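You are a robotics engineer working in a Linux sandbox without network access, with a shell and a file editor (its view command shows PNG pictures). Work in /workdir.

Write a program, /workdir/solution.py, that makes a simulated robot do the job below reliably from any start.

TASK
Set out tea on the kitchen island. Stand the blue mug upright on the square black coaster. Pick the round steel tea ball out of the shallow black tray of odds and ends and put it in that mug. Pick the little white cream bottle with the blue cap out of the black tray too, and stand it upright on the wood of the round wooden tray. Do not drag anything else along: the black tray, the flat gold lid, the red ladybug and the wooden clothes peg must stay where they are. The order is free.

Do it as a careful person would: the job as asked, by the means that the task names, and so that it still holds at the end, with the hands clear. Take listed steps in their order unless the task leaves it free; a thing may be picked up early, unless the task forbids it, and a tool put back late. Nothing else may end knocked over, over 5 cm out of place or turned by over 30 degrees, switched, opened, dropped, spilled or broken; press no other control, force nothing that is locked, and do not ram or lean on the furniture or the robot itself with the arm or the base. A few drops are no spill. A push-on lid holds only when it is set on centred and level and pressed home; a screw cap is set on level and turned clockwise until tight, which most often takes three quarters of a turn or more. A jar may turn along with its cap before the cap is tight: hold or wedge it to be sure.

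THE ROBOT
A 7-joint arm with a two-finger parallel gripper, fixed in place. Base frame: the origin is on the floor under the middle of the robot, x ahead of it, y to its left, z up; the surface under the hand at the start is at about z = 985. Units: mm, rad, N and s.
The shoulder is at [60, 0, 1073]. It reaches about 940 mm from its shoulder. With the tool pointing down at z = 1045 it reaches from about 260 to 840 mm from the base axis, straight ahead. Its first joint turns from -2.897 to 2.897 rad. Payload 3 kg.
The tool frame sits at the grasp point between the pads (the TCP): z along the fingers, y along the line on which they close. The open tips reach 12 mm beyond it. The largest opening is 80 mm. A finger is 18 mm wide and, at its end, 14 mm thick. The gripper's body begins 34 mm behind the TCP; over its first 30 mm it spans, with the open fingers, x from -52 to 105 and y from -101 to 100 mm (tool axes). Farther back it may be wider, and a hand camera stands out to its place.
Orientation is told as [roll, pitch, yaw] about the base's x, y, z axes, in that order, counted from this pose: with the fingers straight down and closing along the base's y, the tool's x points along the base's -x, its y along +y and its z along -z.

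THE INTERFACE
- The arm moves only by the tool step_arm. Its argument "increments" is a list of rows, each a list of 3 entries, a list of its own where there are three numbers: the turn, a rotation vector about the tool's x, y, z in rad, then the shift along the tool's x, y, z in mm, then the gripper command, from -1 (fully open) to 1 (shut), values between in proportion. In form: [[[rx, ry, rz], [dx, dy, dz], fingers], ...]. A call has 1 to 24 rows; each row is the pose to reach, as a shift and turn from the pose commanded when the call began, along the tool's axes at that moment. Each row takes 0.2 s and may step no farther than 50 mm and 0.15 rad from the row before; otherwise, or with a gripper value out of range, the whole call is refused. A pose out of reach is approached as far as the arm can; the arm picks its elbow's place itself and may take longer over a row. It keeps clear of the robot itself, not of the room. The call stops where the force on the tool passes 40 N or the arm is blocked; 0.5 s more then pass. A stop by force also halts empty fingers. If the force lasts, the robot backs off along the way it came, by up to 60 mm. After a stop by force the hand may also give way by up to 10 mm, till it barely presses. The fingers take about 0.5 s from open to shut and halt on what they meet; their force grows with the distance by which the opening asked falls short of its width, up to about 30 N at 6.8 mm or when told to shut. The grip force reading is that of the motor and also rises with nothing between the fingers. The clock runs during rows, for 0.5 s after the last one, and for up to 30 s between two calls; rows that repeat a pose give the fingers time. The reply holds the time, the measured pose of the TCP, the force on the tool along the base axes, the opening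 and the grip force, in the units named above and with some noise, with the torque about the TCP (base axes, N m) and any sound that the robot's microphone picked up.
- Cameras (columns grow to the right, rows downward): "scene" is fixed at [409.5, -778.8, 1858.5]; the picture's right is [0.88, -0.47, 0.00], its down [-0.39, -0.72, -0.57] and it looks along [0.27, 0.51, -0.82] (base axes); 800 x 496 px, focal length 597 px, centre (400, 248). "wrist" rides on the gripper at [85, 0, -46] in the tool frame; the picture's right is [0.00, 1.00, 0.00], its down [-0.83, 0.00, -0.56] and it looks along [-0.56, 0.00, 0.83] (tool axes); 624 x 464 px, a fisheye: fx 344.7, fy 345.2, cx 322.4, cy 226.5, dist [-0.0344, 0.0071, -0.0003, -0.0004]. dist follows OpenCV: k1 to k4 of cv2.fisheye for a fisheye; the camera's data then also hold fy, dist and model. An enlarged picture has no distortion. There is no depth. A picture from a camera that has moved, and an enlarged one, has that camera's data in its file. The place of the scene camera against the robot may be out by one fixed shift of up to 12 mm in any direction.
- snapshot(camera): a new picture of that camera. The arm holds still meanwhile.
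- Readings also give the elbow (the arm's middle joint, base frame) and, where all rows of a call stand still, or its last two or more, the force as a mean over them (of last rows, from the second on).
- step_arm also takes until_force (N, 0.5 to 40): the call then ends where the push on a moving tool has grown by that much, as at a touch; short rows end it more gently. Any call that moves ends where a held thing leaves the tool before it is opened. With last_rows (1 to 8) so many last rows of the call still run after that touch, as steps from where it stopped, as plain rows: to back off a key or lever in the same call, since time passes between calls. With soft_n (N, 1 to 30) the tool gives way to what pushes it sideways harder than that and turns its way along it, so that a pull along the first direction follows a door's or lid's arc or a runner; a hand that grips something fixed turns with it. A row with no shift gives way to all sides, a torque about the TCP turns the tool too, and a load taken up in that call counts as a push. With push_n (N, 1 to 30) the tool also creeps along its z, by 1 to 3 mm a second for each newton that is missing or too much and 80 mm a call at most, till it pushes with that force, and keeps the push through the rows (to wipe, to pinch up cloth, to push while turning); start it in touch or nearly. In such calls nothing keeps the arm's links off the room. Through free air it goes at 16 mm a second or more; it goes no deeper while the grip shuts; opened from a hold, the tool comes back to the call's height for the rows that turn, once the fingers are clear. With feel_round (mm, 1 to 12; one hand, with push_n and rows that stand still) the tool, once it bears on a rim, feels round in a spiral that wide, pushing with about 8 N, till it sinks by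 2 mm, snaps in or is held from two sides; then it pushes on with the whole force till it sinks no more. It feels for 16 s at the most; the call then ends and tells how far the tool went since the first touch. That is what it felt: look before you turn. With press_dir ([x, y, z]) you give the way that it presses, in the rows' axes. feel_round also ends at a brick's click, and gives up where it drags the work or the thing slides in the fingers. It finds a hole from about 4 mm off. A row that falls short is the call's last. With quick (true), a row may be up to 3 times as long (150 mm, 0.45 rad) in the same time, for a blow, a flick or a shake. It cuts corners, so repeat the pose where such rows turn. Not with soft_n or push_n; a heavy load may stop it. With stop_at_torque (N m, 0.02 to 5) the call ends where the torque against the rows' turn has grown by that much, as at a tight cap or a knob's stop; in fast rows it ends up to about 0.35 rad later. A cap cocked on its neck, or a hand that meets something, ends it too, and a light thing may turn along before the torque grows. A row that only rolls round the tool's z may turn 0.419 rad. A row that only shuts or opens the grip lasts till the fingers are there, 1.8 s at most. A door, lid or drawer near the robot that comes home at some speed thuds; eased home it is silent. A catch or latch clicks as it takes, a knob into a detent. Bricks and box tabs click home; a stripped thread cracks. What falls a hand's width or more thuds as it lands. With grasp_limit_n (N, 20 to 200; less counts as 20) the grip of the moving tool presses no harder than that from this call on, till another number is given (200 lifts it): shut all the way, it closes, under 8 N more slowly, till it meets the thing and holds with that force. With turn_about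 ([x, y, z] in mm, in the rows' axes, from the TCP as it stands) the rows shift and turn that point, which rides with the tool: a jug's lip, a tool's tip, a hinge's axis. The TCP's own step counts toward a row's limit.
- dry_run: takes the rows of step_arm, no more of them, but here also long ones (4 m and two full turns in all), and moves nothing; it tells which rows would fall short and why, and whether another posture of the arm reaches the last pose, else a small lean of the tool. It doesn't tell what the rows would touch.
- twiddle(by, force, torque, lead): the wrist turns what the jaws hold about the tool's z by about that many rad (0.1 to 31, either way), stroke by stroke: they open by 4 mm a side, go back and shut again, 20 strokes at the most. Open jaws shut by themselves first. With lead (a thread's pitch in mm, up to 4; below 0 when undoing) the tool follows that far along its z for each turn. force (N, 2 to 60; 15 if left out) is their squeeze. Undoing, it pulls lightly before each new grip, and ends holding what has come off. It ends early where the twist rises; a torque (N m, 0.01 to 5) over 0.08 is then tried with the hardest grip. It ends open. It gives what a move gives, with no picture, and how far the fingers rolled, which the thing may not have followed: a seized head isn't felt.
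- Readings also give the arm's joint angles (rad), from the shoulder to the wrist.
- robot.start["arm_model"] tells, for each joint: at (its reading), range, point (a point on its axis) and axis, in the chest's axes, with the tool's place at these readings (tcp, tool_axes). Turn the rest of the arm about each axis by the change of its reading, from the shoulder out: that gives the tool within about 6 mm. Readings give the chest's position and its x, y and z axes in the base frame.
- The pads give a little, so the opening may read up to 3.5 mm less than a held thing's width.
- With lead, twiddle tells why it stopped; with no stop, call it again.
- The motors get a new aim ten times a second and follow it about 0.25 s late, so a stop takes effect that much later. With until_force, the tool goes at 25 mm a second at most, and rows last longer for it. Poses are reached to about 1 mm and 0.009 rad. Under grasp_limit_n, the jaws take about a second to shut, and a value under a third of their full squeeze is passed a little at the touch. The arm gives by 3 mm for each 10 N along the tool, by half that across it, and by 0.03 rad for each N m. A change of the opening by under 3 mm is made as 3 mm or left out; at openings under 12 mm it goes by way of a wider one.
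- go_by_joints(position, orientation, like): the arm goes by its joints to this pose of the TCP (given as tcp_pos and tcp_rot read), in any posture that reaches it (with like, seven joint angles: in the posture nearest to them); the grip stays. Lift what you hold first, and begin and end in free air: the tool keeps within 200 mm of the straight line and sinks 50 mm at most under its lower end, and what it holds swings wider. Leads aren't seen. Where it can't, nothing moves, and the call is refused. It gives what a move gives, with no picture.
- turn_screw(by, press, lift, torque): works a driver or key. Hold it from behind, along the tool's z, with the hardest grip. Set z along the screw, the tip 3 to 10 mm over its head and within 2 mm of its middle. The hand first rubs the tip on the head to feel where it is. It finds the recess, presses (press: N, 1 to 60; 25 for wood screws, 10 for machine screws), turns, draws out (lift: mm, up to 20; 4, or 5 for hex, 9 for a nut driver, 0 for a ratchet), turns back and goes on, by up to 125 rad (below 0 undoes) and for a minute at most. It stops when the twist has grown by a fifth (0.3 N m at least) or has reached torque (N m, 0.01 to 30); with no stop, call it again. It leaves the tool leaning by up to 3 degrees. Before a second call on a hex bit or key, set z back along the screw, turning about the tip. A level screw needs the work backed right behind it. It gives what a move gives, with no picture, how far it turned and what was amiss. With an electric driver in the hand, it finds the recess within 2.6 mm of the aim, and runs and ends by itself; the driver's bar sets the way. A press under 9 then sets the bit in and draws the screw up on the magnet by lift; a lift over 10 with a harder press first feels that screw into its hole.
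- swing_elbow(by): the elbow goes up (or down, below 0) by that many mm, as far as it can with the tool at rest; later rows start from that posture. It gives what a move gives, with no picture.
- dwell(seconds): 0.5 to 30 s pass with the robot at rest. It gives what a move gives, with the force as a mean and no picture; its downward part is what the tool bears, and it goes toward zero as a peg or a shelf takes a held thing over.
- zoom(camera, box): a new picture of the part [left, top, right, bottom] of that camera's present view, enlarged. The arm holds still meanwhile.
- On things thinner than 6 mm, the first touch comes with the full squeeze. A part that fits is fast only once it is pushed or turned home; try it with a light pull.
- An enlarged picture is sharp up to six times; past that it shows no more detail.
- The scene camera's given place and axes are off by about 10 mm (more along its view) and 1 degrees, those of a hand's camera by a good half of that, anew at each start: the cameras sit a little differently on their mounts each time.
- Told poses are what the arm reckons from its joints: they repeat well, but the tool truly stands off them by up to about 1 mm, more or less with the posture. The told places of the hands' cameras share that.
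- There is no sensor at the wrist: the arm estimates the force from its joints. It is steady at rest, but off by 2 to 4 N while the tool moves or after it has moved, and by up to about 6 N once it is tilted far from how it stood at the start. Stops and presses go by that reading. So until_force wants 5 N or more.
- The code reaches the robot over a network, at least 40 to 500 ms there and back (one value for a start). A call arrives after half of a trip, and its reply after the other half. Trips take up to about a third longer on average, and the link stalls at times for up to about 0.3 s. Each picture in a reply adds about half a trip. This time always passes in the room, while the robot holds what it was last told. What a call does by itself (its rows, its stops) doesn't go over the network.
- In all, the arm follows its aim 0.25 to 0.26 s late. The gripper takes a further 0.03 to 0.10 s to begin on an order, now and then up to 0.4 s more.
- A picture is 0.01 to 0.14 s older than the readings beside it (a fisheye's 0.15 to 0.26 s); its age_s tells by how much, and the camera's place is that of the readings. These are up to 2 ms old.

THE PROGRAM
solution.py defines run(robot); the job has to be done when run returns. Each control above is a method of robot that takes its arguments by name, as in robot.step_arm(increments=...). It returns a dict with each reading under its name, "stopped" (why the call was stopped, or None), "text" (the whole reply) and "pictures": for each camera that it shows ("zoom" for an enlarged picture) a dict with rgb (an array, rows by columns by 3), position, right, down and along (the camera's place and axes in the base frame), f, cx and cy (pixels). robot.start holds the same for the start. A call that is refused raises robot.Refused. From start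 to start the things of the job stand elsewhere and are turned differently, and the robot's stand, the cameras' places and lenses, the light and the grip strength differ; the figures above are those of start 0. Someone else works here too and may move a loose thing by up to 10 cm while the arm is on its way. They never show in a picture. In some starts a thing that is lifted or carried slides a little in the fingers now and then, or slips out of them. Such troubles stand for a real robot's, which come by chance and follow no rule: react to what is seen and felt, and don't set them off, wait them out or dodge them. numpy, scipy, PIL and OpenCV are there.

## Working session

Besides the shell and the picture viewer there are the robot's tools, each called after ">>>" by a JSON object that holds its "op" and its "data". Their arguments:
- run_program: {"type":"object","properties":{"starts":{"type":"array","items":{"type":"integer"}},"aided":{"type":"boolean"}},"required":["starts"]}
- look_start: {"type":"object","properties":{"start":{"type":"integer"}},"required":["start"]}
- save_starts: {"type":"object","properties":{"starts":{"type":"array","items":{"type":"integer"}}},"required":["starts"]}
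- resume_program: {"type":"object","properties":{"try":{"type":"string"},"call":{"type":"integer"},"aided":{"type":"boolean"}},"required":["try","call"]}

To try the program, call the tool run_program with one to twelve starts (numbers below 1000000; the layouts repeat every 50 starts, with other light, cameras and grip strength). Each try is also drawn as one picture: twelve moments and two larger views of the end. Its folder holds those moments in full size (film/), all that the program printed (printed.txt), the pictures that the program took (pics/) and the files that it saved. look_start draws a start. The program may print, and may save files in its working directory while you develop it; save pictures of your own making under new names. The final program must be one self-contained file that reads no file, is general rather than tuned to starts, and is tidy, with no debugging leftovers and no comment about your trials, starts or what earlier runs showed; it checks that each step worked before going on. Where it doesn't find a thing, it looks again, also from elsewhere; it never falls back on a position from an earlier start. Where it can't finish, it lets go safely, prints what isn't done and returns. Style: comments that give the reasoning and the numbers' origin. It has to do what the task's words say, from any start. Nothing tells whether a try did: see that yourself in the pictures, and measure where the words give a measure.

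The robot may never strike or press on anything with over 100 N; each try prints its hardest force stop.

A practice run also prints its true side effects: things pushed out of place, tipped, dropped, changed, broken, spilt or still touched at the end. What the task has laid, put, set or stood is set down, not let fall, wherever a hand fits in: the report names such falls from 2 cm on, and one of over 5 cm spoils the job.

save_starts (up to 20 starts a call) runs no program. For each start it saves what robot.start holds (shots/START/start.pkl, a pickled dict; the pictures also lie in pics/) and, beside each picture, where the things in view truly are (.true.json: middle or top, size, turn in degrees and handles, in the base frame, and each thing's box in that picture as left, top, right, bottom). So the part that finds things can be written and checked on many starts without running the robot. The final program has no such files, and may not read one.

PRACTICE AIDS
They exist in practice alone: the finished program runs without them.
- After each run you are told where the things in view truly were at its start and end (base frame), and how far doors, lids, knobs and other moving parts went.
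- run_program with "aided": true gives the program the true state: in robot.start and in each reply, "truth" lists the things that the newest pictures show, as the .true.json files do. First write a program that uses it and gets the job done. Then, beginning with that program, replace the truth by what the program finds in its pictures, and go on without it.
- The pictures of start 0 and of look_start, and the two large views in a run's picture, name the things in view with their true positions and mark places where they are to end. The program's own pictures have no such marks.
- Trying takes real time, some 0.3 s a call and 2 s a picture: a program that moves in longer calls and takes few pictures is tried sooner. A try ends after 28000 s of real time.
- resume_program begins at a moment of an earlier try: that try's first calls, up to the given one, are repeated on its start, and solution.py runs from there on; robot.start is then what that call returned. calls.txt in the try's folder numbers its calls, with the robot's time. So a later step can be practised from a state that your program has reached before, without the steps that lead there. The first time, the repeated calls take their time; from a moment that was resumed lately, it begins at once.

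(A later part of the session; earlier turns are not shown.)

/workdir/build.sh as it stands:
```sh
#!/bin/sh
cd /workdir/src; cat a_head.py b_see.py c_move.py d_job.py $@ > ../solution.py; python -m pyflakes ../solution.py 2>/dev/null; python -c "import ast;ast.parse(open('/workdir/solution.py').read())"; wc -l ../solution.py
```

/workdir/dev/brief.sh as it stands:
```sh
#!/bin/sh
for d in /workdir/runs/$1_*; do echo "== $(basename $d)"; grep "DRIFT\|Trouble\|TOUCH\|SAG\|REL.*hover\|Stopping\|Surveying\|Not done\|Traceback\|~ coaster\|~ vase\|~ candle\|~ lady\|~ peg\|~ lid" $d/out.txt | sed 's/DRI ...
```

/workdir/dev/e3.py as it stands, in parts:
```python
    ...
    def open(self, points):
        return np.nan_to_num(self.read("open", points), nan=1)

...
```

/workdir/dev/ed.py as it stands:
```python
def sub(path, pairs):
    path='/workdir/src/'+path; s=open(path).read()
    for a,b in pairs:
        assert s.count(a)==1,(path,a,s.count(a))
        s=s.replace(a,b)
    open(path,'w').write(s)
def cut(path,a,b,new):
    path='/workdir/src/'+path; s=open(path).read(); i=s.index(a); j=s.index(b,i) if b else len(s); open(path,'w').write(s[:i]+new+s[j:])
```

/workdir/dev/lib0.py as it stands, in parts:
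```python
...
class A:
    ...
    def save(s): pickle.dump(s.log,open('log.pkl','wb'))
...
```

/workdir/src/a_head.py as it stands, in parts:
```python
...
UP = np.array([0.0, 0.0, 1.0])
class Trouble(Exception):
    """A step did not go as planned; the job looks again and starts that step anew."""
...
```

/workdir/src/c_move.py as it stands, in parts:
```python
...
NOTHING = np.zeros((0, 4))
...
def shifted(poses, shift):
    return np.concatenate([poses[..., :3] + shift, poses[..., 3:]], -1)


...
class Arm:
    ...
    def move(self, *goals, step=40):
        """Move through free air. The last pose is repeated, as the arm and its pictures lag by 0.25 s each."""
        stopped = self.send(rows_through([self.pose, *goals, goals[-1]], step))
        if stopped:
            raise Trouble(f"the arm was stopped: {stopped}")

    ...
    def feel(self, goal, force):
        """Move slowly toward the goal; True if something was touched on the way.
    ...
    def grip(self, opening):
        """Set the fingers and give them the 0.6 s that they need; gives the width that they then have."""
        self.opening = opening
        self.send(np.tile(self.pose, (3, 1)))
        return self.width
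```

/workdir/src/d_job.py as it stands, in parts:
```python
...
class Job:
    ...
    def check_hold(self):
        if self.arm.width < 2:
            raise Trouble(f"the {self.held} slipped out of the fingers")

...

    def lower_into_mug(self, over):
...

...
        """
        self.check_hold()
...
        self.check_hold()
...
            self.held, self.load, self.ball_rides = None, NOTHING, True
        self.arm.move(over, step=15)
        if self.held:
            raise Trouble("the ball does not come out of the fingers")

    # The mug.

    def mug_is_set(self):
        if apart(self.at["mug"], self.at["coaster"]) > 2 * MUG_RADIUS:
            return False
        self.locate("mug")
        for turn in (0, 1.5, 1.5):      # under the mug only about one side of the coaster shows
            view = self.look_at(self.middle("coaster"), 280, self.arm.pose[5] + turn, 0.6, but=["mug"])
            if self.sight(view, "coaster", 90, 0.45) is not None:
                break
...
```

```bash
cd /workdir && grep -v "^    find\|^    handle" runs/048_start734/out.txt | cut -c1-130 | sed -n '/confirm<put_ball/,$p' | head -60; python3 - <<'EOF'
from PIL import Image, ImageDraw
idx=['056','062','094','100']
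W=Image.new('RGB',(4*416,310))
for k,i in enumerate(idx):
    im=Image.open(f'runs/047_start734/pics/{i}_wrist.png').convert('RGB').resize((416,310)); ImageDraw.Draw(im).text((5,5),i,fill=(255,0,0)); W.paste(im,(k*416,0))
W.save('dev/b734.png')
EOF
```

```text
#16 confirm<put_ball_in<achieve [ 370.  269. 1070.] [ 0. -0. 40.] t 119.7
    arm [369.6, 269.8, 1014.5] w 40.5 F [1.6, 1.3, 0.9] 
REL #17 ball lifted lean 0 w 40.5 [-0. -1. -1.] tilt 0
   ~ ball [215. 382. 110.] z 1099.0 tilt 25
#18 put_ball_in<achieve<run [ 582.  650. 1124.] [  0. -25.  40.] t 131.1
    arm [580.4, 650.9, 1077.3] w 40.1 F [1.0, 2.5, -0.1] stopped in row 19: the force on the tool changed by as much 
    arm [580.5, 651.2, 1077.5] w 40.1 F [1.1, 0.4, -0.2] stopped in row 4: the force on the tool changed by as much a
    arm [581.0, 651.0, 1078.5] w 40.5 F [-0.4, 0.7, -4.4] 
    arm [580.5, 650.1, 1080.5] w 40.1 F [1.2, 0.8, -4.1] 
    arm [580.2, 651.7, 1095.2] w 40.5 F [0.7, 1.6, -4.2] 
    arm [580.6, 651.5, 1095.6] w 40.1 F [-1.7, 0.8, -1.4] 
Trouble: the ball does not come out of the fingers
    arm [580.6, 651.5, 1095.6] w 40.1 F [-1.7, 0.8, -1.3] 
    arm [368.7, 269.0, 1014.6] w 40.5 F [-0.5, 0.9, 1.8] stopped in row 20: the force on the tool changed by as much 
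    arm [368.5, 268.7, 1014.3] w 40.5 F [0.7, 1.0, 1.8] stopped in row 4: the force on the tool changed by as much a
    arm [368.6, 268.7, 1014.3] w 56.4 F [1.0, 1.2, 0.8] 
   ~ mug [-140. -233.  -34.] z 951.0 tilt 89
   ~ ball [-215. -383. -110.] z 989.0 tilt 0
   ~ tray [-3. -4.  0.] z 985.0 tilt 0
#19 look_at<locate<locate_mug [ 533.  624. 1205.] [ -0.  30. 210.] t 181.9
#20 look_at<locate<locate_mug [ 516.  572. 1249.] [  0.  30. 230.] t 184.2
#21 look_at<locate<locate_mug [ 464.  610. 1264.] [ -0. -20.  20.] t 195.5
#22 look_at<locate<locate_mug [ 470.  612. 1327.] [ -0.  30. 200.] t 206.2
#23 look_at<locate<locate_mug [ 500.  553. 1367.] [  0.  30. 230.] t 209.9
#24 look_at<locate<locate_mug [ 380.  579. 1344.] [  0. -20.  20.] t 222.2
UNTWIST [0.141, -0.323, 0.602, 1.351, 0.201, 2.051, 0.468] -> [0.967, -0.246, 0.028, 1.358, 0.003, 2.028, 0.653] [274.8, 336.6, 14
#25 look_at<locate<locate_mug [ 635.  364. 1322.] [  0. -30. 100.] t 233.9
Trouble: the mug is not to be seen
#26 look_at<locate<set_mug [ 345.  534. 1147.] [ -0.  30. -30.] t 244.2
#27 look_at<locate<locate_mug [ 533.  624. 1205.] [  0.  30. 210.] t 255.9
#28 look_at<locate<locate_mug [ 516.  573. 1249.] [  0.  30. 230.] t 258.2
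#29 look_at<locate<locate_mug [ 464.  609. 1262.] [ -1. -20.  20.] t 269.2
#30 look_at<locate<locate_mug [ 471.  611. 1327.] [  0.  30. 200.] t 280.0
#31 look_at<locate<locate_mug [ 500.  554. 1367.] [  0.  30. 230.] t 283.6
#32 look_at<locate<locate_mug [ 380.  579. 1344.] [  0. -20.  20.] t 296.2
#33 look_at<locate<locate_mug [ 634.  364. 1324.] [  0. -30. 100.] t 302.7
Trouble: the mug is not to be seen
#34 look_at<locate<bottle_is_set [  79.  574. 1258.] [ -0.  30. 150.] t 310.1
#35 look_at<locate<locate_mug [ 534.  624. 1204.] [  0.  30. 210.] t 314.9
#36 look_at<locate<locate_mug [ 516.  574. 1250.] [  0.  30. 230.] t 317.2
#37 look_at<locate<locate_mug [ 463.  609. 1262.] [ -0. -20.  20.] t 328.4
#38 look_at<locate<locate_mug [ 470.  612. 1326.] [  0.  30. 200.] t 339.4
#39 look_at<locate<locate_mug [ 501.  554. 1367.] [  0.  30. 230.] t 343.0
#40 look_at<locate<locate_mug [ 380.  579. 1343.] [ -0. -20.  20.] t 355.7
#41 look_at<locate<locate_mug [ 635.  365. 1323.] [  0. -30. 100.] t 361.8
Trouble: the mug is not to be seen
#42 look_at<locate<set_mug [ 345.  535. 1147.] [ -0.  30. -30.] t 372.0
#43 look_at<locate<locate_mug [ 533.  624. 1204.] [ -0.  30. 210.] t 383.8
#44 look_at<locate<locate_mug [ 516.  572. 1249.] [  0.  30. 230.] t 386.1
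#45 look_at<locate<locate_mug [ 463.  609. 1263.] [ -0. -20.  20.] t 397.2
#46 look_at<locate<locate_mug [ 469.  612. 1327.] [ -0.  30. 200.] t 408.0
#47 look_at<locate<locate_mug [ 500.  553. 1368.] [  0.  30. 230.] t 411.6
#48 look_at<locate<locate_mug [ 380.  579. 1343.] [  0. -20.  20.] t 424.0
#49 look_at<locate<locate_mug [ 634.  363. 1324.] [  0. -30. 100.] t 430.2
Trouble: the mug is not to be seen
#50 look_at<locate<bottle_is_set [  78.  574. 1256.] [  0.  30. 150.] t 437.9
#51 look_at<locate<locate_mug [ 534.  624. 1206.] [ -0.  30. 210.] t 442.6
#52 look_at<locate<locate_mug [ 516.  572. 1250.] [ -0.  30. 230.] t 444.9
#53 look_at<locate<locate_mug [ 462.  610. 1264.] [  0. -20.  21.] t 456.0
#54 look_at<locate<locate_mug [ 470.  612. 1327.] [ -0.  30. 200.] t 466.8
```

View /workdir/dev/b734.png

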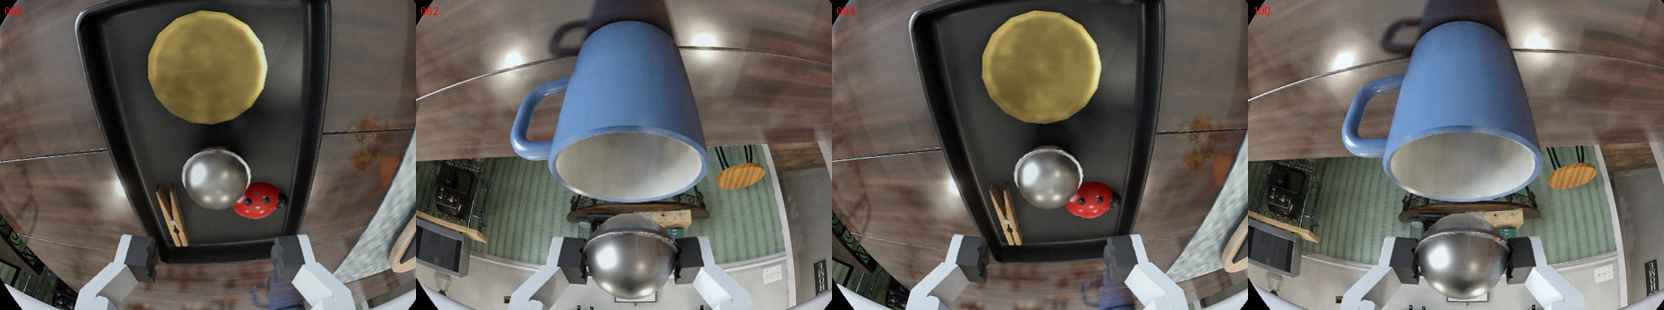

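```bash
cd /workdir/dev && python3 - <<'EOF'
from ed import *
cut('d_job.py','    def lower_into_mug(self, over):','    # The mug.\n','''    def lower_into_mug(self, over):
        """Bring the ball down into the mouth as far as the hand fits: till the finger tips are just over the rim.

        Round the ball they span 71 of the mouth's 73 mm, so deeper in they would wedge, with no room to open.
        """
        self.check_hold()
        self.arm.feel(shifted(over, -27 * UP), 5)
        self.check_hold()
        self.arm.grip(52)
        if self.arm.grip(26) < 31:      # gripped anyhow, the ball would read 35 mm or more
            self.held, self.load, self.ball_rides = None, NOTHING, True
        self.arm.move(over, step=15)
        if self.held:
            raise Trouble("the ball does not come out of the fingers")

''')
EOF
cd /workdir && ./build.sh z_dev.py
```

```text
1460 ../solution.py
```

>>> {"op": "run_program", "data": {"starts": [734,34,43,18], "aided": true}}

```text
start 734: the program ran to its end; ended at 225 s after 109 calls; force stops 0; side effects: none; picture: runs/049_start734/film.png
truly, at the start (base frame, mm): mug middle [594.0, 639.0, 1031.0], turned -48.0 degrees; slate coaster middle [262.0, 582.0, 1020.0], turned 61.0 degrees; tea ball middle [368.0, 269.0, 1009.0], turned 45.0 degrees; miniature bottle middle [420.0, 335.0, 1051.0], turned 45.0 degrees; wooden turntable tray middle [178.0, 646.0, 1002.0], turned 41.0 degrees; canning lid middle [325.0, 226.0, 990.0], turned 45.0 degrees; ladybug magnet middle [377.0, 317.0, 998.0], turned 45.0 degrees; clothes peg middle [436.0, 280.0, 994.0], turned 45.0 degrees; black drip tray middle [368.0, 269.0, 997.0], turned 45.0 degrees
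truly, at the end (base frame, mm): mug middle [280.0, 589.0, 1070.0], turned 21.0 degrees; slate coaster middle [262.0, 582.0, 1020.0], turned 61.0 degrees; tea ball middle [262.0, 593.0, 1050.0], turned 119.0 degrees; miniature bottle middle [127.0, 545.0, 1078.0], turned 45.0 degrees; wooden turntable tray middle [178.0, 646.0, 1002.0], turned 41.0 degrees; canning lid middle [325.0, 226.0, 990.0], turned 45.0 degrees; ladybug magnet middle [377.0, 317.0, 998.0], turned 45.0 degrees; clothes peg middle [436.0, 280.0, 994.0], turned 45.0 degrees; black drip tray middle [368.0, 269.0, 997.0], turned 45.0 degrees; dried flower bunch middle [234.0, 688.0, 1182.0], turned 41.0 degrees

start 34: the program ran to its end; ended at 266 s after 109 calls; force stops 0; side effects: none; picture: runs/049_start34/film.png
truly, at the start (base frame, mm): mug middle [594.0, 639.0, 1031.0], turned -48.0 degrees; slate coaster middle [262.0, 582.0, 1020.0], turned 61.0 degrees; tea ball middle [368.0, 269.0, 1009.0], turned 45.0 degrees; miniature bottle middle [420.0, 335.0, 1051.0], turned 45.0 degrees; wooden turntable tray middle [178.0, 646.0, 1002.0], turned 41.0 degrees; canning lid middle [325.0, 226.0, 990.0], turned 45.0 degrees; ladybug magnet middle [377.0, 317.0, 998.0], turned 45.0 degrees; clothes peg middle [436.0, 280.0, 994.0], turned 45.0 degrees; black drip tray middle [368.0, 269.0, 997.0], turned 45.0 degrees; jar candle middle [129.0, 656.0, 1063.0], turned 41.0 degrees; dried flower bunch middle [234.0, 688.0, 1182.0], turned 41.0 degrees; orange vase middle [234.0, 688.0, 1107.0], turned 41.0 degrees; woven place mat middle [199.0, 637.0, 986.0], turned 41.0 degrees
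truly, at the end (base frame, mm): mug middle [277.0, 591.0, 1070.0], turned 33.0 degrees; slate coaster middle [262.0, 582.0, 1020.0], turned 61.0 degrees; miniature bottle middle [137.0, 547.0, 1078.0], turned 45.0 degrees; wooden turntable tray middle [178.0, 646.0, 1002.0], turned 41.0 degrees; canning lid middle [325.0, 226.0, 990.0], turned 45.0 degrees; ladybug magnet middle [377.0, 317.0, 998.0], turned 45.0 degrees; clothes peg middle [436.0, 280.0, 994.0], turned 45.0 degrees; black drip tray middle [368.0, 269.0, 997.0], turned 45.0 degrees; dried flower bunch middle [234.0, 688.0, 1182.0], turned 41.0 degrees

start 43: the program ran to its end; ended at 390 s after 173 calls; force stops 0; side effects: none; picture: runs/049_start43/film.png
truly, at the start (base frame, mm): mug middle [643.0, 661.0, 1031.0], turned -89.0 degrees; slate coaster middle [302.0, 612.0, 1020.0], turned 61.0 degrees; tea ball middle [408.0, 299.0, 1009.0], turned 45.0 degrees; miniature bottle middle [460.0, 365.0, 1051.0], turned 45.0 degrees; wooden turntable tray middle [218.0, 675.0, 1002.0], turned 41.0 degrees; canning lid middle [364.0, 255.0, 990.0], turned 45.0 degrees; ladybug magnet middle [417.0, 347.0, 998.0], turned 45.0 degrees; clothes peg middle [475.0, 310.0, 994.0], turned 45.0 degrees; black drip tray middle [408.0, 299.0, 997.0], turned 45.0 degrees; dried flower bunch middle [274.0, 717.0, 1182.0], turned 41.0 degrees; orange vase middle [274.0, 717.0, 1107.0], turned 41.0 degrees
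truly, at the end (base frame, mm): mug middle [309.0, 594.0, 1070.0], turned -63.0 degrees; slate coaster middle [302.0, 612.0, 1020.0], turned 61.0 degrees; tea ball middle [312.0, 614.0, 1048.0], turned 163.0 degrees; miniature bottle middle [126.0, 595.0, 1078.0], turned 45.0 degrees; wooden turntable tray middle [218.0, 675.0, 1002.0], turned 41.0 degrees; canning lid middle [364.0, 255.0, 990.0], turned 45.0 degrees; ladybug magnet middle [417.0, 347.0, 998.0], turned 45.0 degrees; clothes peg middle [475.0, 310.0, 994.0], turned 45.0 degrees; black drip tray middle [408.0, 299.0, 997.0], turned 45.0 degrees; dried flower bunch middle [274.0, 717.0, 1182.0], turned 41.0 degrees

start 18: the program ran to its end; ended at 240 s after 105 calls; force stops 0; side effects: none; picture: runs/049_start18/film.png
truly, at the start (base frame, mm): mug middle [938.0, -35.0, 1031.0], turned -172.0 degrees; slate coaster middle [685.0, 276.0, 1020.0], turned 16.0 degrees; tea ball middle [539.0, -20.0, 1009.0], turned 0.0 degrees; miniature bottle middle [622.0, -10.0, 1051.0], turned 0.0 degrees; wooden turntable tray middle [670.0, 381.0, 1002.0], turned -4.0 degrees; canning lid middle [477.0, -20.0, 990.0], turned 0.0 degrees; ladybug magnet middle [579.0, 8.0, 998.0], turned 0.0 degrees; clothes peg middle [594.0, -60.0, 994.0], turned 0.0 degrees; black drip tray middle [539.0, -20.0, 997.0], turned 0.0 degrees
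truly, at the end (base frame, mm): mug middle [673.0, 261.0, 1070.0], turned -132.0 degrees; slate coaster middle [686.0, 276.0, 1020.0], turned 16.0 degrees; tea ball middle [684.0, 276.0, 1047.0], turned -68.0 degrees; miniature bottle middle [550.0, 381.0, 1078.0], turned 0.0 degrees; wooden turntable tray middle [671.0, 381.0, 1002.0], turned -4.0 degrees; canning lid middle [477.0, -20.0, 990.0], turned 0.0 degrees; ladybug magnet middle [579.0, 8.0, 998.0], turned 0.0 degrees; clothes peg middle [594.0, -60.0, 994.0], turned 0.0 degrees; black drip tray middle [539.0, -20.0, 997.0], turned 0.0 degrees; dried flower bunch middle [740.0, 371.0, 1182.0], turned -4.0 degrees
```

```bash
cd /workdir && for d in runs/049_*; do echo "== $d"; grep -v "^    find\|^    handle" $d/out.txt | cut -c1-100 | grep -A5 "^#[0-9]* put_ball_in"; done; dev/brief.sh 049
```

```text
== runs/049_start18
#18 put_ball_in<achieve<run [ 950.  -35. 1123.] [  0. -45.  10.] t 142.2
    arm [950.2, -34.3, 1095.2] w 52.4 F [-1.6, 0.0, 0.3] 
    arm [950.2, -34.3, 1095.2] w 26.6 F [-1.6, 0.1, 0.2] 
   ~ ball [   1.    4. -111.] z 988.0 tilt 115
#19 look_at<locate<locate_mug [ 867.    0. 1201.] [  0.  30. 160.] t 158.8
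#20 look_at<locate<set_mug [ 592.  259. 1145.] [  0.  30. 190.] t 162.9
== runs/049_start34
#18 put_ball_in<achieve<run [ 579.  650. 1122.] [ -0. -25.  40.] t 152.5
    arm [579.4, 650.6, 1097.8] w 51.9 F [0.6, 2.1, -0.2] 
    arm [579.4, 650.6, 1097.8] w 25.8 F [0.7, 2.1, -0.2] 
   ~ ball [ -12.    9. -106.] z 991.0 tilt 51
#19 look_at<locate<locate_mug [ 531.  624. 1204.] [ -0.  30. 210.] t 170.7
#20 look_at<locate<set_mug [ 214.  502. 1146.] [  0.  30. 240.] t 175.1
== runs/049_start43
#23 put_ball_in<achieve<run [ 636.  677. 1121.] [ -0. -45.  30.] t 184.9
    arm [637.4, 676.1, 1096.1] w 52.5 F [-0.4, 1.8, -1.8] 
    arm [637.4, 676.1, 1096.1] w 25.5 F [-0.3, 1.7, -1.8] 
UNTWIST [-0.475, -0.463, 0.789, 1.347, 0.377, 2.1, -0.068] -> [0.586, -0.251, 0.162, 1.365, 0.044, 2
   ~ ball [   6.   -3. -108.] z 989.0 tilt 63
#24 look_at<locate<locate_mug [ 561.  632. 1199.] [  0.  30. 210.] t 207.5
== runs/049_start734
#18 put_ball_in<achieve<run [ 580.  650. 1125.] [ -0. -25.  40.] t 133.8
    arm [580.7, 649.9, 1096.7] w 52.4 F [0.9, 1.3, -0.4] 
    arm [580.6, 650.0, 1096.8] w 26.5 F [0.8, 1.3, -0.5] 
   ~ ball [   9.    7. -108.] z 991.0 tilt 0
#19 look_at<locate<locate_mug [ 533.  623. 1205.] [  0.  30. 210.] t 149.9
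#20 look_at<locate<set_mug [ 215.  500. 1146.] [  0.  30. 240.] t 153.5
== 049_start18
SAG 1.1;bottle -0 w 17.5 [ 0. -1. -0.] tilt 0;TOUCH bottle 0.1;d1.0;d1.0;d1.4;d1.9;d2.3;d1.9;mug 40 w 6.5 [1. 1. 1.] tilt 1;TOUCH mug 1.0;
== 049_start34
SAG 1.9;bottle -0 w 17.7 [-1. 0. -1.] tilt 0;TOUCH bottle -0.8;d1.9;d1.0;d1.0;d3.7;mug 20 w 5.5 [ 0. -2. 0.] tilt 2;TOUCH mug 4.2;d1.0;d1.4;d1.9;d1.9;mug 20 w 5.5 [ 1. -1. -0.] tilt 2;TOUCH mug 0.9;
== 049_start43
SAG 1.4;bottle -0 w 17.7 [ 1. -0. 0.] tilt 1;TOUCH bottle 0.7;!arm was stopped: stopped in row 6: the held thing left the tool; the ;d1.9;d12.7;mug 40 w 6.2 [ 6. 2. 14.] tilt 6;TOUCH mug 13.9;!mug has slid in the fingers;d1.0;d6.7;mug 27 w 5.7 [-0. -2. 7.] tilt 6;TOUCH mug 7.6;d1.0;d1.0;d1.4;d1.4;mug 27 w 5.7 [-0. -2. 7.] tilt 6;TOUCH mug 7.6;d1.0;mug 27 w 6.2 [ 1. -2. -1.] tilt 2;TOUCH mug 0.5;
== 049_start734
SAG 1.6;bottle 0 w 17.7 [-1. -0. 0.] tilt 1;TOUCH bottle 0.1;d1.9;d1.0;d1.9;d5.5;mug 27 w 5.8 [ 0. -2. 1.] tilt 2;TOUCH mug 4.4;d2.3;d2.9;d2.9;mug 27 w 5.8 [ 0. -2. 1.] tilt 2;TOUCH mug 2.0;
```

```bash
cd /workdir && ./build.sh && awk 'length>120' solution.py && cp solution.py dev/solution_v10.py && grep -c "truth\|pickle" solution.py
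```

```text
1377 ../solution.py
0
```

>>> {"op": "run_program", "data": {"starts": [784,793,797,752,754,757,762,766,771,777]}}

```text
start 784: the program ran to its end; ended at 236 s after 105 calls; force stops 0; side effects: none; picture: runs/050_start784/film.png
truly, at the start (base frame, mm): mug middle [594.0, 639.0, 1031.0], turned -48.0 degrees; slate coaster middle [262.0, 582.0, 1020.0], turned 61.0 degrees; tea ball middle [368.0, 269.0, 1009.0], turned 45.0 degrees; miniature bottle middle [420.0, 335.0, 1051.0], turned 45.0 degrees; wooden turntable tray middle [178.0, 646.0, 1002.0], turned 41.0 degrees; canning lid middle [325.0, 225.0, 990.0], turned 45.0 degrees; ladybug magnet middle [377.0, 317.0, 998.0], turned 45.0 degrees; clothes peg middle [436.0, 280.0, 994.0], turned 45.0 degrees; black drip tray middle [368.0, 269.0, 997.0], turned 45.0 degrees
truly, at the end (base frame, mm): mug middle [279.0, 590.0, 1070.0], turned 22.0 degrees; slate coaster middle [262.0, 582.0, 1020.0], turned 61.0 degrees; tea ball middle [256.0, 591.0, 1050.0], turned 118.0 degrees; miniature bottle middle [128.0, 546.0, 1078.0], turned 45.0 degrees; wooden turntable tray middle [178.0, 646.0, 1002.0], turned 41.0 degrees; canning lid middle [325.0, 225.0, 990.0], turned 45.0 degrees; ladybug magnet middle [377.0, 317.0, 998.0], turned 45.0 degrees; clothes peg middle [436.0, 280.0, 994.0], turned 45.0 degrees; black drip tray middle [368.0, 269.0, 997.0], turned 45.0 degrees; dried flower bunch middle [234.0, 688.0, 1182.0], turned 41.0 degrees
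Tea is set out.

start 793: the program ran to its end; ended at 248 s after 99 calls; force stops 0; side effects: none; picture: runs/050_start793/film.png
truly, at the start (base frame, mm): mug middle [643.0, 661.0, 1031.0], turned -89.0 degrees; slate coaster middle [302.0, 612.0, 1020.0], turned 61.0 degrees; tea ball middle [408.0, 299.0, 1009.0], turned 45.0 degrees; miniature bottle middle [460.0, 365.0, 1051.0], turned 45.0 degrees; wooden turntable tray middle [218.0, 675.0, 1002.0], turned 41.0 degrees; canning lid middle [364.0, 255.0, 990.0], turned 45.0 degrees; ladybug magnet middle [417.0, 347.0, 998.0], turned 45.0 degrees; clothes peg middle [475.0, 310.0, 994.0], turned 45.0 degrees; black drip tray middle [408.0, 299.0, 997.0], turned 45.0 degrees; dried flower bunch middle [274.0, 717.0, 1182.0], turned 41.0 degrees; jar candle middle [169.0, 686.0, 1063.0], turned 41.0 degrees; orange vase middle [274.0, 717.0, 1107.0], turned 41.0 degrees
truly, at the end (base frame, mm): mug middle [310.0, 596.0, 1070.0], turned -67.0 degrees; slate coaster middle [302.0, 612.0, 1020.0], turned 61.0 degrees; tea ball middle [302.0, 620.0, 1047.0], turned 117.0 degrees; miniature bottle middle [129.0, 599.0, 1078.0], turned 45.0 degrees; wooden turntable tray middle [218.0, 675.0, 1002.0], turned 41.0 degrees; canning lid middle [364.0, 255.0, 990.0], turned 45.0 degrees; ladybug magnet middle [417.0, 347.0, 998.0], turned 45.0 degrees; clothes peg middle [475.0, 310.0, 994.0], turned 45.0 degrees; black drip tray middle [408.0, 299.0, 997.0], turned 45.0 degrees; dried flower bunch middle [274.0, 717.0, 1182.0], turned 41.0 degrees
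Tea is set out.

start 797: the program ran to its end; ended at 401 s after 172 calls; force stops 0; side effects: none; picture: runs/050_start797/film.png
truly, at the start (base frame, mm): mug middle [452.0, 747.0, 1031.0], turned 13.0 degrees; slate coaster middle [134.0, 780.0, 1020.0], turned 61.0 degrees; tea ball middle [241.0, 467.0, 1009.0], turned 45.0 degrees; miniature bottle middle [292.0, 532.0, 1051.0], turned 45.0 degrees; wooden turntable tray middle [50.0, 843.0, 1002.0], turned 41.0 degrees; canning lid middle [197.0, 423.0, 990.0], turned 45.0 degrees; ladybug magnet middle [249.0, 515.0, 998.0], turned 45.0 degrees; clothes peg middle [308.0, 477.0, 994.0], turned 45.0 degrees; black drip tray middle [241.0, 467.0, 997.0], turned 45.0 degrees
truly, at the end (base frame, mm): mug middle [143.0, 789.0, 1070.0], turned 54.0 degrees; slate coaster middle [134.0, 780.0, 1020.0], turned 61.0 degrees; tea ball middle [133.0, 781.0, 1047.0], turned 169.0 degrees; miniature bottle middle [0.0, 753.0, 1078.0], turned 46.0 degrees; wooden turntable tray middle [50.0, 843.0, 1002.0], turned 41.0 degrees; canning lid middle [197.0, 423.0, 990.0], turned 45.0 degrees; ladybug magnet middle [249.0, 515.0, 998.0], turned 45.0 degrees; clothes peg middle [308.0, 477.0, 994.0], turned 45.0 degrees; black drip tray middle [241.0, 467.0, 997.0], turned 45.0 degrees
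truly, parts that move: right island drawer slides from 0 (shut) to 360 (open) mm: 0 at the start, 0 to 0 on the way, 0 at the end
Trouble: the mug has slid in the fingers
Trouble: the mug has slid in the fingers
Trouble: the mug has slid in the fingers
Tea is set out.

start 752: the program ran to its end; ended at 214 s after 93 calls; force stops 0; side effects: none; picture: runs/050_start752/film.png
truly, at the start (base frame, mm): mug middle [343.0, 526.0, 1031.0], turned -154.0 degrees; slate coaster middle [138.0, 599.0, 1020.0], turned 61.0 degrees; tea ball middle [244.0, 286.0, 1009.0], turned 45.0 degrees; miniature bottle middle [296.0, 352.0, 1051.0], turned 45.0 degrees; wooden turntable tray middle [54.0, 663.0, 1002.0], turned 41.0 degrees; canning lid middle [200.0, 242.0, 990.0], turned 45.0 degrees; ladybug magnet middle [253.0, 334.0, 998.0], turned 45.0 degrees; clothes peg middle [311.0, 297.0, 994.0], turned 45.0 degrees; black drip tray middle [244.0, 286.0, 997.0], turned 45.0 degrees; jar candle middle [5.0, 673.0, 1063.0], turned 41.0 degrees; dried flower bunch middle [110.0, 705.0, 1182.0], turned 41.0 degrees; orange vase middle [110.0, 705.0, 1107.0], turned 41.0 degrees; woven place mat middle [74.0, 654.0, 986.0], turned 41.0 degrees
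truly, at the end (base frame, mm): mug middle [122.0, 592.0, 1070.0], turned -155.0 degrees; slate coaster middle [138.0, 599.0, 1020.0], turned 61.0 degrees; tea ball middle [137.0, 600.0, 1050.0], turned 45.0 degrees; miniature bottle middle [4.0, 562.0, 1078.0], turned 45.0 degrees; wooden turntable tray middle [54.0, 663.0, 1002.0], turned 41.0 degrees; canning lid middle [200.0, 242.0, 990.0], turned 45.0 degrees; ladybug magnet middle [253.0, 334.0, 998.0], turned 45.0 degrees; clothes peg middle [311.0, 297.0, 994.0], turned 45.0 degrees; black drip tray middle [244.0, 286.0, 997.0], turned 45.0 degrees; dried flower bunch middle [110.0, 705.0, 1182.0], turned 41.0 degrees
Tea is set out.

start 754: the program ran to its end; ended at 228 s after 102 calls; force stops 0; side effects: none; picture: runs/050_start754/film.png
truly, at the start (base frame, mm): mug middle [821.0, 71.0, 1031.0], turned 115.0 degrees; slate coaster middle [596.0, 329.0, 1020.0], turned 16.0 degrees; tea ball middle [450.0, 33.0, 1009.0], turned 0.0 degrees; miniature bottle middle [533.0, 43.0, 1051.0], turned 0.0 degrees; wooden turntable tray middle [581.0, 434.0, 1002.0], turned -4.0 degrees; canning lid middle [388.0, 33.0, 990.0], turned 0.0 degrees; ladybug magnet middle [490.0, 61.0, 998.0], turned 0.0 degrees; clothes peg middle [505.0, -7.0, 994.0], turned 0.0 degrees; black drip tray middle [450.0, 33.0, 997.0], turned 0.0 degrees; dried flower bunch middle [651.0, 424.0, 1182.0], turned -4.0 degrees
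truly, at the end (base frame, mm): mug middle [586.0, 346.0, 1070.0], turned 117.0 degrees; slate coaster middle [596.0, 330.0, 1020.0], turned 16.0 degrees; tea ball middle [597.0, 329.0, 1050.0], turned 20.0 degrees; miniature bottle middle [482.0, 385.0, 1078.0], turned 0.0 degrees; wooden turntable tray middle [581.0, 434.0, 1002.0], turned -4.0 degrees; canning lid middle [388.0, 33.0, 990.0], turned 0.0 degrees; ladybug magnet middle [490.0, 61.0, 998.0], turned 0.0 degrees; clothes peg middle [505.0, -7.0, 994.0], turned 0.0 degrees; black drip tray middle [450.0, 33.0, 997.0], turned 0.0 degrees; dried flower bunch middle [651.0, 424.0, 1182.0], turned -4.0 degrees
truly, parts that move: right island drawer slides from 0 (shut) to 360 (open) mm: 0 at the start, 0 to 0 on the way, 0 at the end
Tea is set out.

start 757: the program ran to its end; ended at 263 s after 116 calls; force stops 0; side effects: none; picture: runs/050_start757/film.png
truly, at the start (base frame, mm): mug middle [583.0, -229.0, 1031.0], turned -158.0 degrees; slate coaster middle [596.0, 213.0, 1020.0], turned 16.0 degrees; tea ball middle [450.0, -83.0, 1009.0], turned 0.0 degrees; miniature bottle middle [533.0, -73.0, 1051.0], turned 0.0 degrees; wooden turntable tray middle [581.0, 318.0, 1002.0], turned -4.0 degrees; canning lid middle [388.0, -83.0, 990.0], turned 0.0 degrees; ladybug magnet middle [490.0, -55.0, 998.0], turned 0.0 degrees; clothes peg middle [505.0, -123.0, 994.0], turned 0.0 degrees; black drip tray middle [450.0, -83.0, 997.0], turned 0.0 degrees; dried flower bunch middle [651.0, 308.0, 1182.0], turned -4.0 degrees; orange vase middle [651.0, 308.0, 1107.0], turned -4.0 degrees; jar candle middle [554.0, 360.0, 1063.0], turned -4.0 degrees
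truly, at the end (base frame, mm): mug middle [579.0, 206.0, 1070.0], turned -158.0 degrees; slate coaster middle [596.0, 213.0, 1020.0], turned 16.0 degrees; tea ball middle [587.0, 205.0, 1048.0], turned 69.0 degrees; miniature bottle middle [481.0, 277.0, 1078.0], turned 0.0 degrees; wooden turntable tray middle [581.0, 318.0, 1002.0], turned -4.0 degrees; canning lid middle [388.0, -83.0, 990.0], turned 0.0 degrees; ladybug magnet middle [490.0, -55.0, 998.0], turned 0.0 degrees; clothes peg middle [505.0, -123.0, 994.0], turned 0.0 degrees; black drip tray middle [450.0, -83.0, 997.0], turned 0.0 degrees; dried flower bunch middle [651.0, 308.0, 1182.0], turned -4.0 degrees
Trouble: the mug has slid in the fingers
Tea is set out.

start 762: the program ran to its end; ended at 232 s after 103 calls; force stops 0; side effects: none; picture: runs/050_start762/film.png
truly, at the start (base frame, mm): mug middle [837.0, -302.0, 1031.0], turned 17.0 degrees; slate coaster middle [596.0, 138.0, 1020.0], turned 16.0 degrees; tea ball middle [450.0, -158.0, 1009.0], turned 0.0 degrees; miniature bottle middle [533.0, -148.0, 1051.0], turned 0.0 degrees; wooden turntable tray middle [581.0, 243.0, 1002.0], turned -4.0 degrees; canning lid middle [388.0, -158.0, 990.0], turned 0.0 degrees; ladybug magnet middle [490.0, -130.0, 998.0], turned 0.0 degrees; clothes peg middle [505.0, -198.0, 994.0], turned 0.0 degrees; black drip tray middle [450.0, -158.0, 997.0], turned 0.0 degrees; dried flower bunch middle [651.0, 233.0, 1182.0], turned -4.0 degrees; jar candle middle [554.0, 285.0, 1063.0], turned -4.0 degrees; orange vase middle [651.0, 233.0, 1107.0], turned -4.0 degrees; woven place mat middle [590.0, 222.0, 986.0], turned -4.0 degrees
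truly, at the end (base frame, mm): mug middle [592.0, 156.0, 1070.0], turned 100.0 degrees; slate coaster middle [596.0, 139.0, 1020.0], turned 16.0 degrees; tea ball middle [604.0, 136.0, 1048.0], turned 44.0 degrees; miniature bottle middle [480.0, 194.0, 1078.0], turned 0.0 degrees; wooden turntable tray middle [581.0, 243.0, 1002.0], turned -4.0 degrees; canning lid middle [388.0, -158.0, 990.0], turned 0.0 degrees; ladybug magnet middle [490.0, -130.0, 998.0], turned 0.0 degrees; clothes peg middle [505.0, -198.0, 994.0], turned 0.0 degrees; black drip tray middle [450.0, -158.0, 997.0], turned 0.0 degrees; dried flower bunch middle [651.0, 233.0, 1182.0], turned -4.0 degrees
Tea is set out.

start 766: the program ran to its end; ended at 227 s after 98 calls; force stops 0; side effects: none; picture: runs/050_start766/film.png
truly, at the start (base frame, mm): mug middle [144.0, 347.0, 1031.0], turned 108.0 degrees; slate coaster middle [610.0, 220.0, 1020.0], turned -119.0 degrees; tea ball middle [504.0, 532.0, 1009.0], turned -135.0 degrees; miniature bottle middle [453.0, 467.0, 1051.0], turned -135.0 degrees; wooden turntable tray middle [695.0, 156.0, 1002.0], turned -139.0 degrees; canning lid middle [548.0, 576.0, 990.0], turned -135.0 degrees; ladybug magnet middle [496.0, 484.0, 998.0], turned -135.0 degrees; clothes peg middle [437.0, 522.0, 994.0], turned -135.0 degrees; black drip tray middle [504.0, 532.0, 997.0], turned -135.0 degrees; dried flower bunch middle [638.0, 114.0, 1182.0], turned -139.0 degrees; orange vase middle [638.0, 114.0, 1107.0], turned -139.0 degrees; jar candle middle [743.0, 146.0, 1063.0], turned -139.0 degrees; woven place mat middle [674.0, 165.0, 986.0], turned -139.0 degrees
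truly, at the end (base frame, mm): mug middle [615.0, 239.0, 1070.0], turned 79.0 degrees; slate coaster middle [610.0, 219.0, 1020.0], turned -119.0 degrees; tea ball middle [611.0, 220.0, 1050.0], turned -166.0 degrees; miniature bottle middle [735.0, 269.0, 1078.0], turned 175.0 degrees; wooden turntable tray middle [695.0, 156.0, 1002.0], turned -139.0 degrees; canning lid middle [548.0, 576.0, 990.0], turned -135.0 degrees; ladybug magnet middle [496.0, 484.0, 998.0], turned -135.0 degrees; clothes peg middle [437.0, 522.0, 994.0], turned -135.0 degrees; black drip tray middle [504.0, 532.0, 997.0], turned -135.0 degrees; dried flower bunch middle [638.0, 114.0, 1182.0], turned -139.0 degrees; orange vase middle [638.0, 114.0, 1107.0], turned -139.0 degrees
Tea is set out.

start 771: the program ran to its end; ended at 342 s after 135 calls; force stops 0; side effects: none; picture: runs/050_start771/film.png
truly, at the start (base frame, mm): mug middle [328.0, 839.0, 1031.0], turned 134.0 degrees; slate coaster middle [115.0, 728.0, 1020.0], turned 61.0 degrees; tea ball middle [221.0, 415.0, 1009.0], turned 45.0 degrees; miniature bottle middle [273.0, 481.0, 1051.0], turned 45.0 degrees; wooden turntable tray middle [31.0, 791.0, 1002.0], turned 41.0 degrees; canning lid middle [178.0, 371.0, 990.0], turned 45.0 degrees; ladybug magnet middle [230.0, 463.0, 998.0], turned 45.0 degrees; clothes peg middle [289.0, 426.0, 994.0], turned 45.0 degrees; black drip tray middle [221.0, 415.0, 997.0], turned 45.0 degrees; dried flower bunch middle [87.0, 833.0, 1182.0], turned 41.0 degrees; jar candle middle [-18.0, 802.0, 1063.0], turned 41.0 degrees; orange vase middle [87.0, 833.0, 1107.0], turned 41.0 degrees
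truly, at the end (base frame, mm): mug middle [100.0, 737.0, 1070.0], turned 145.0 degrees; slate coaster middle [115.0, 728.0, 1020.0], turned 61.0 degrees; tea ball middle [125.0, 735.0, 1048.0], turned -89.0 degrees; miniature bottle middle [-19.0, 692.0, 1078.0], turned 45.0 degrees; wooden turntable tray middle [31.0, 791.0, 1002.0], turned 41.0 degrees; canning lid middle [178.0, 371.0, 990.0], turned 45.0 degrees; ladybug magnet middle [230.0, 463.0, 998.0], turned 45.0 degrees; clothes peg middle [289.0, 426.0, 994.0], turned 45.0 degrees; black drip tray middle [221.0, 415.0, 997.0], turned 45.0 degrees
Trouble: the arm was stopped: stopped in row 7: the held thing left the tool; the commanded pose is now the measured one
Trouble: no way to get the fingers round the ball
Tea is set out.

start 777: the program ran to its end; ended at 247 s after 99 calls; force stops 0; side effects: none; picture: runs/050_start777/film.png
truly, at the start (base frame, mm): mug middle [543.0, 603.0, 1031.0], turned -102.0 degrees; slate coaster middle [253.0, 661.0, 1020.0], turned 61.0 degrees; tea ball middle [359.0, 348.0, 1009.0], turned 45.0 degrees; miniature bottle middle [411.0, 414.0, 1051.0], turned 45.0 degrees; wooden turntable tray middle [169.0, 724.0, 1002.0], turned 41.0 degrees; canning lid middle [315.0, 304.0, 990.0], turned 45.0 degrees; ladybug magnet middle [368.0, 396.0, 998.0], turned 45.0 degrees; clothes peg middle [426.0, 359.0, 994.0], turned 45.0 degrees; black drip tray middle [359.0, 348.0, 997.0], turned 45.0 degrees; dried flower bunch middle [225.0, 766.0, 1182.0], turned 41.0 degrees
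truly, at the end (base frame, mm): mug middle [252.0, 642.0, 1070.0], turned -91.0 degrees; slate coaster middle [253.0, 661.0, 1020.0], turned 61.0 degrees; tea ball middle [254.0, 648.0, 1048.0], turned 35.0 degrees; miniature bottle middle [118.0, 624.0, 1078.0], turned 45.0 degrees; wooden turntable tray middle [169.0, 724.0, 1002.0], turned 41.0 degrees; canning lid middle [315.0, 304.0, 990.0], turned 45.0 degrees; ladybug magnet middle [368.0, 396.0, 998.0], turned 45.0 degrees; clothes peg middle [426.0, 359.0, 994.0], turned 45.0 degrees; black drip tray middle [359.0, 348.0, 997.0], turned 45.0 degrees; dried flower bunch middle [225.0, 766.0, 1182.0], turned 41.0 degrees
Tea is set out.
```

View /workdir/runs/050_start771/film.png

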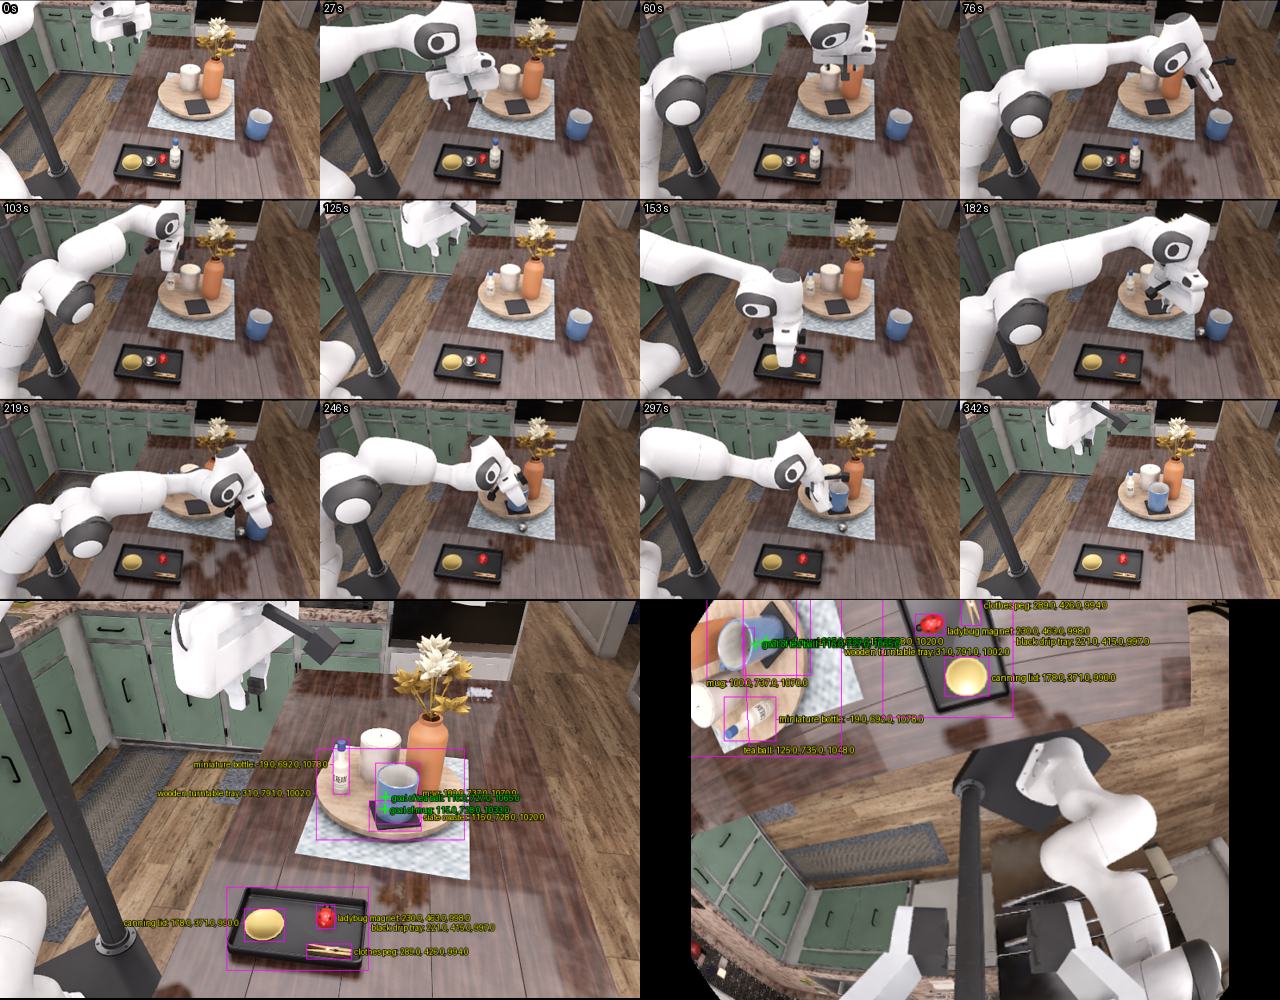

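```bash
cd /workdir && python3 - <<'EOF'
import numpy as np
R={784:((279,590,22),(262,582),(256,591),(128,546),(178,646)),793:((310,596,-67),(302,612),(302,620),(129,599),(218,675)),
797:((143,789,54),(134,780),(133,781),(0,753),(50,843)),752:((122,592,-155),(138,599),(137,600),(4,562),(54,663)),
754:((586,346,117),(596,330),(597,329),(482,385),(581,434)),757:((579,206,-158),(596,213),(587,205),(481,277),(581,318)),
762:((592,156,100),(596,139),(604,136),(480,194),(581,243)),766:((615,239,79),(610,219),(611,220),(735,269),(695,156)),
771:((100,737,145),(115,728),(125,735),(-19,692),(31,791)),777:((252,642,-91),(253,661),(254,648),(118,624),(169,724))}
for s,(m,c,b,bo,w) in R.items():
    a=np.radians(m[2]); ax=np.array(m[:2])-19.5*np.array([np.cos(a),np.sin(a)]); n=np.linalg.norm
    print(s,'mug off coaster centre %.1f'%n(ax-c),'ball off mug axis %.0f'%n(ax-b),'bottle from wood centre %.0f'%n(np.subtract(bo,w)))
EOF
cmp solution.py runs/050_start771/solution.py && echo same; sed -n '/    def check_slide/,/    def let_go/p;/    def lower_into_mug/,/# The mug\./p' solution.py
```

```text
784 mug off coaster centre 1.3 ball off mug axis 10 bottle from wood centre 112
793 mug off coaster centre 2.0 ball off mug axis 6 bottle from wood centre 117
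797 mug off coaster centre 7.2 ball off mug axis 8 bottle from wood centre 103
752 mug off coaster centre 2.1 ball off mug axis 3 bottle from wood centre 113
754 mug off coaster centre 1.8 ball off mug axis 2 bottle from wood centre 110
757 mug off coaster centre 1.1 ball off mug axis 13 bottle from wood centre 108
762 mug off coaster centre 2.3 ball off mug axis 9 bottle from wood centre 112
766 mug off coaster centre 1.5 ball off mug axis 0 bottle from wood centre 120
771 mug off coaster centre 2.4 ball off mug axis 13 bottle from wood centre 111
777 mug off coaster centre 0.8 ball off mug axis 14 bottle from wood centre 112
same
    def check_slide(self, leeway):
        """Feel how low the held thing hangs, as a mere settling in the pads can look like a slide in a picture.

        A thing that has slid once would not outlast another slide, so it is let go, to be taken anew.
        """
        raised, (grip, opening) = self.arm.pose, self.origin
        self.touch_down(grip)
        if self.arm.pose[2] - grip[2] > leeway:
            trouble = Trouble(f"the {self.held} has slid in the fingers")
            self.note_load()
            self.let_go(opening)
            raise trouble
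        self.arm.move(raised, step=12)
        self.check_hold()

    def touch_down(self, pose):
        """Lower the held thing until it stands, which is above the pose if it has slid in the fingers."""
        self.check_hold()
        if not self.arm.feel(shifted(pose, -14 * UP), 7 if self.held == "mug" else 5):
            raise Trouble(f"nothing bears the {self.held} here")

    def let_go(self, opening):
    def lower_into_mug(self, over):
        """Bring the ball down into the mouth as far as the hand fits: till the finger tips are just over the rim.

        Round the ball they span 71 of the mouth's 73 mm, so deeper in they would wedge, with no room to open.
        """
        self.check_hold()
        self.arm.feel(shifted(over, -27 * UP), 5)
        self.check_hold()
        self.arm.grip(52)
        if self.arm.grip(26) < 31:      # gripped anyhow, the ball would read 35 mm or more
            self.held, self.load, self.ball_rides = None, NOTHING, True
        self.arm.move(over, step=15)
        if self.held:
            raise Trouble("the ball does not come out of the fingers")

    # The mug.
```

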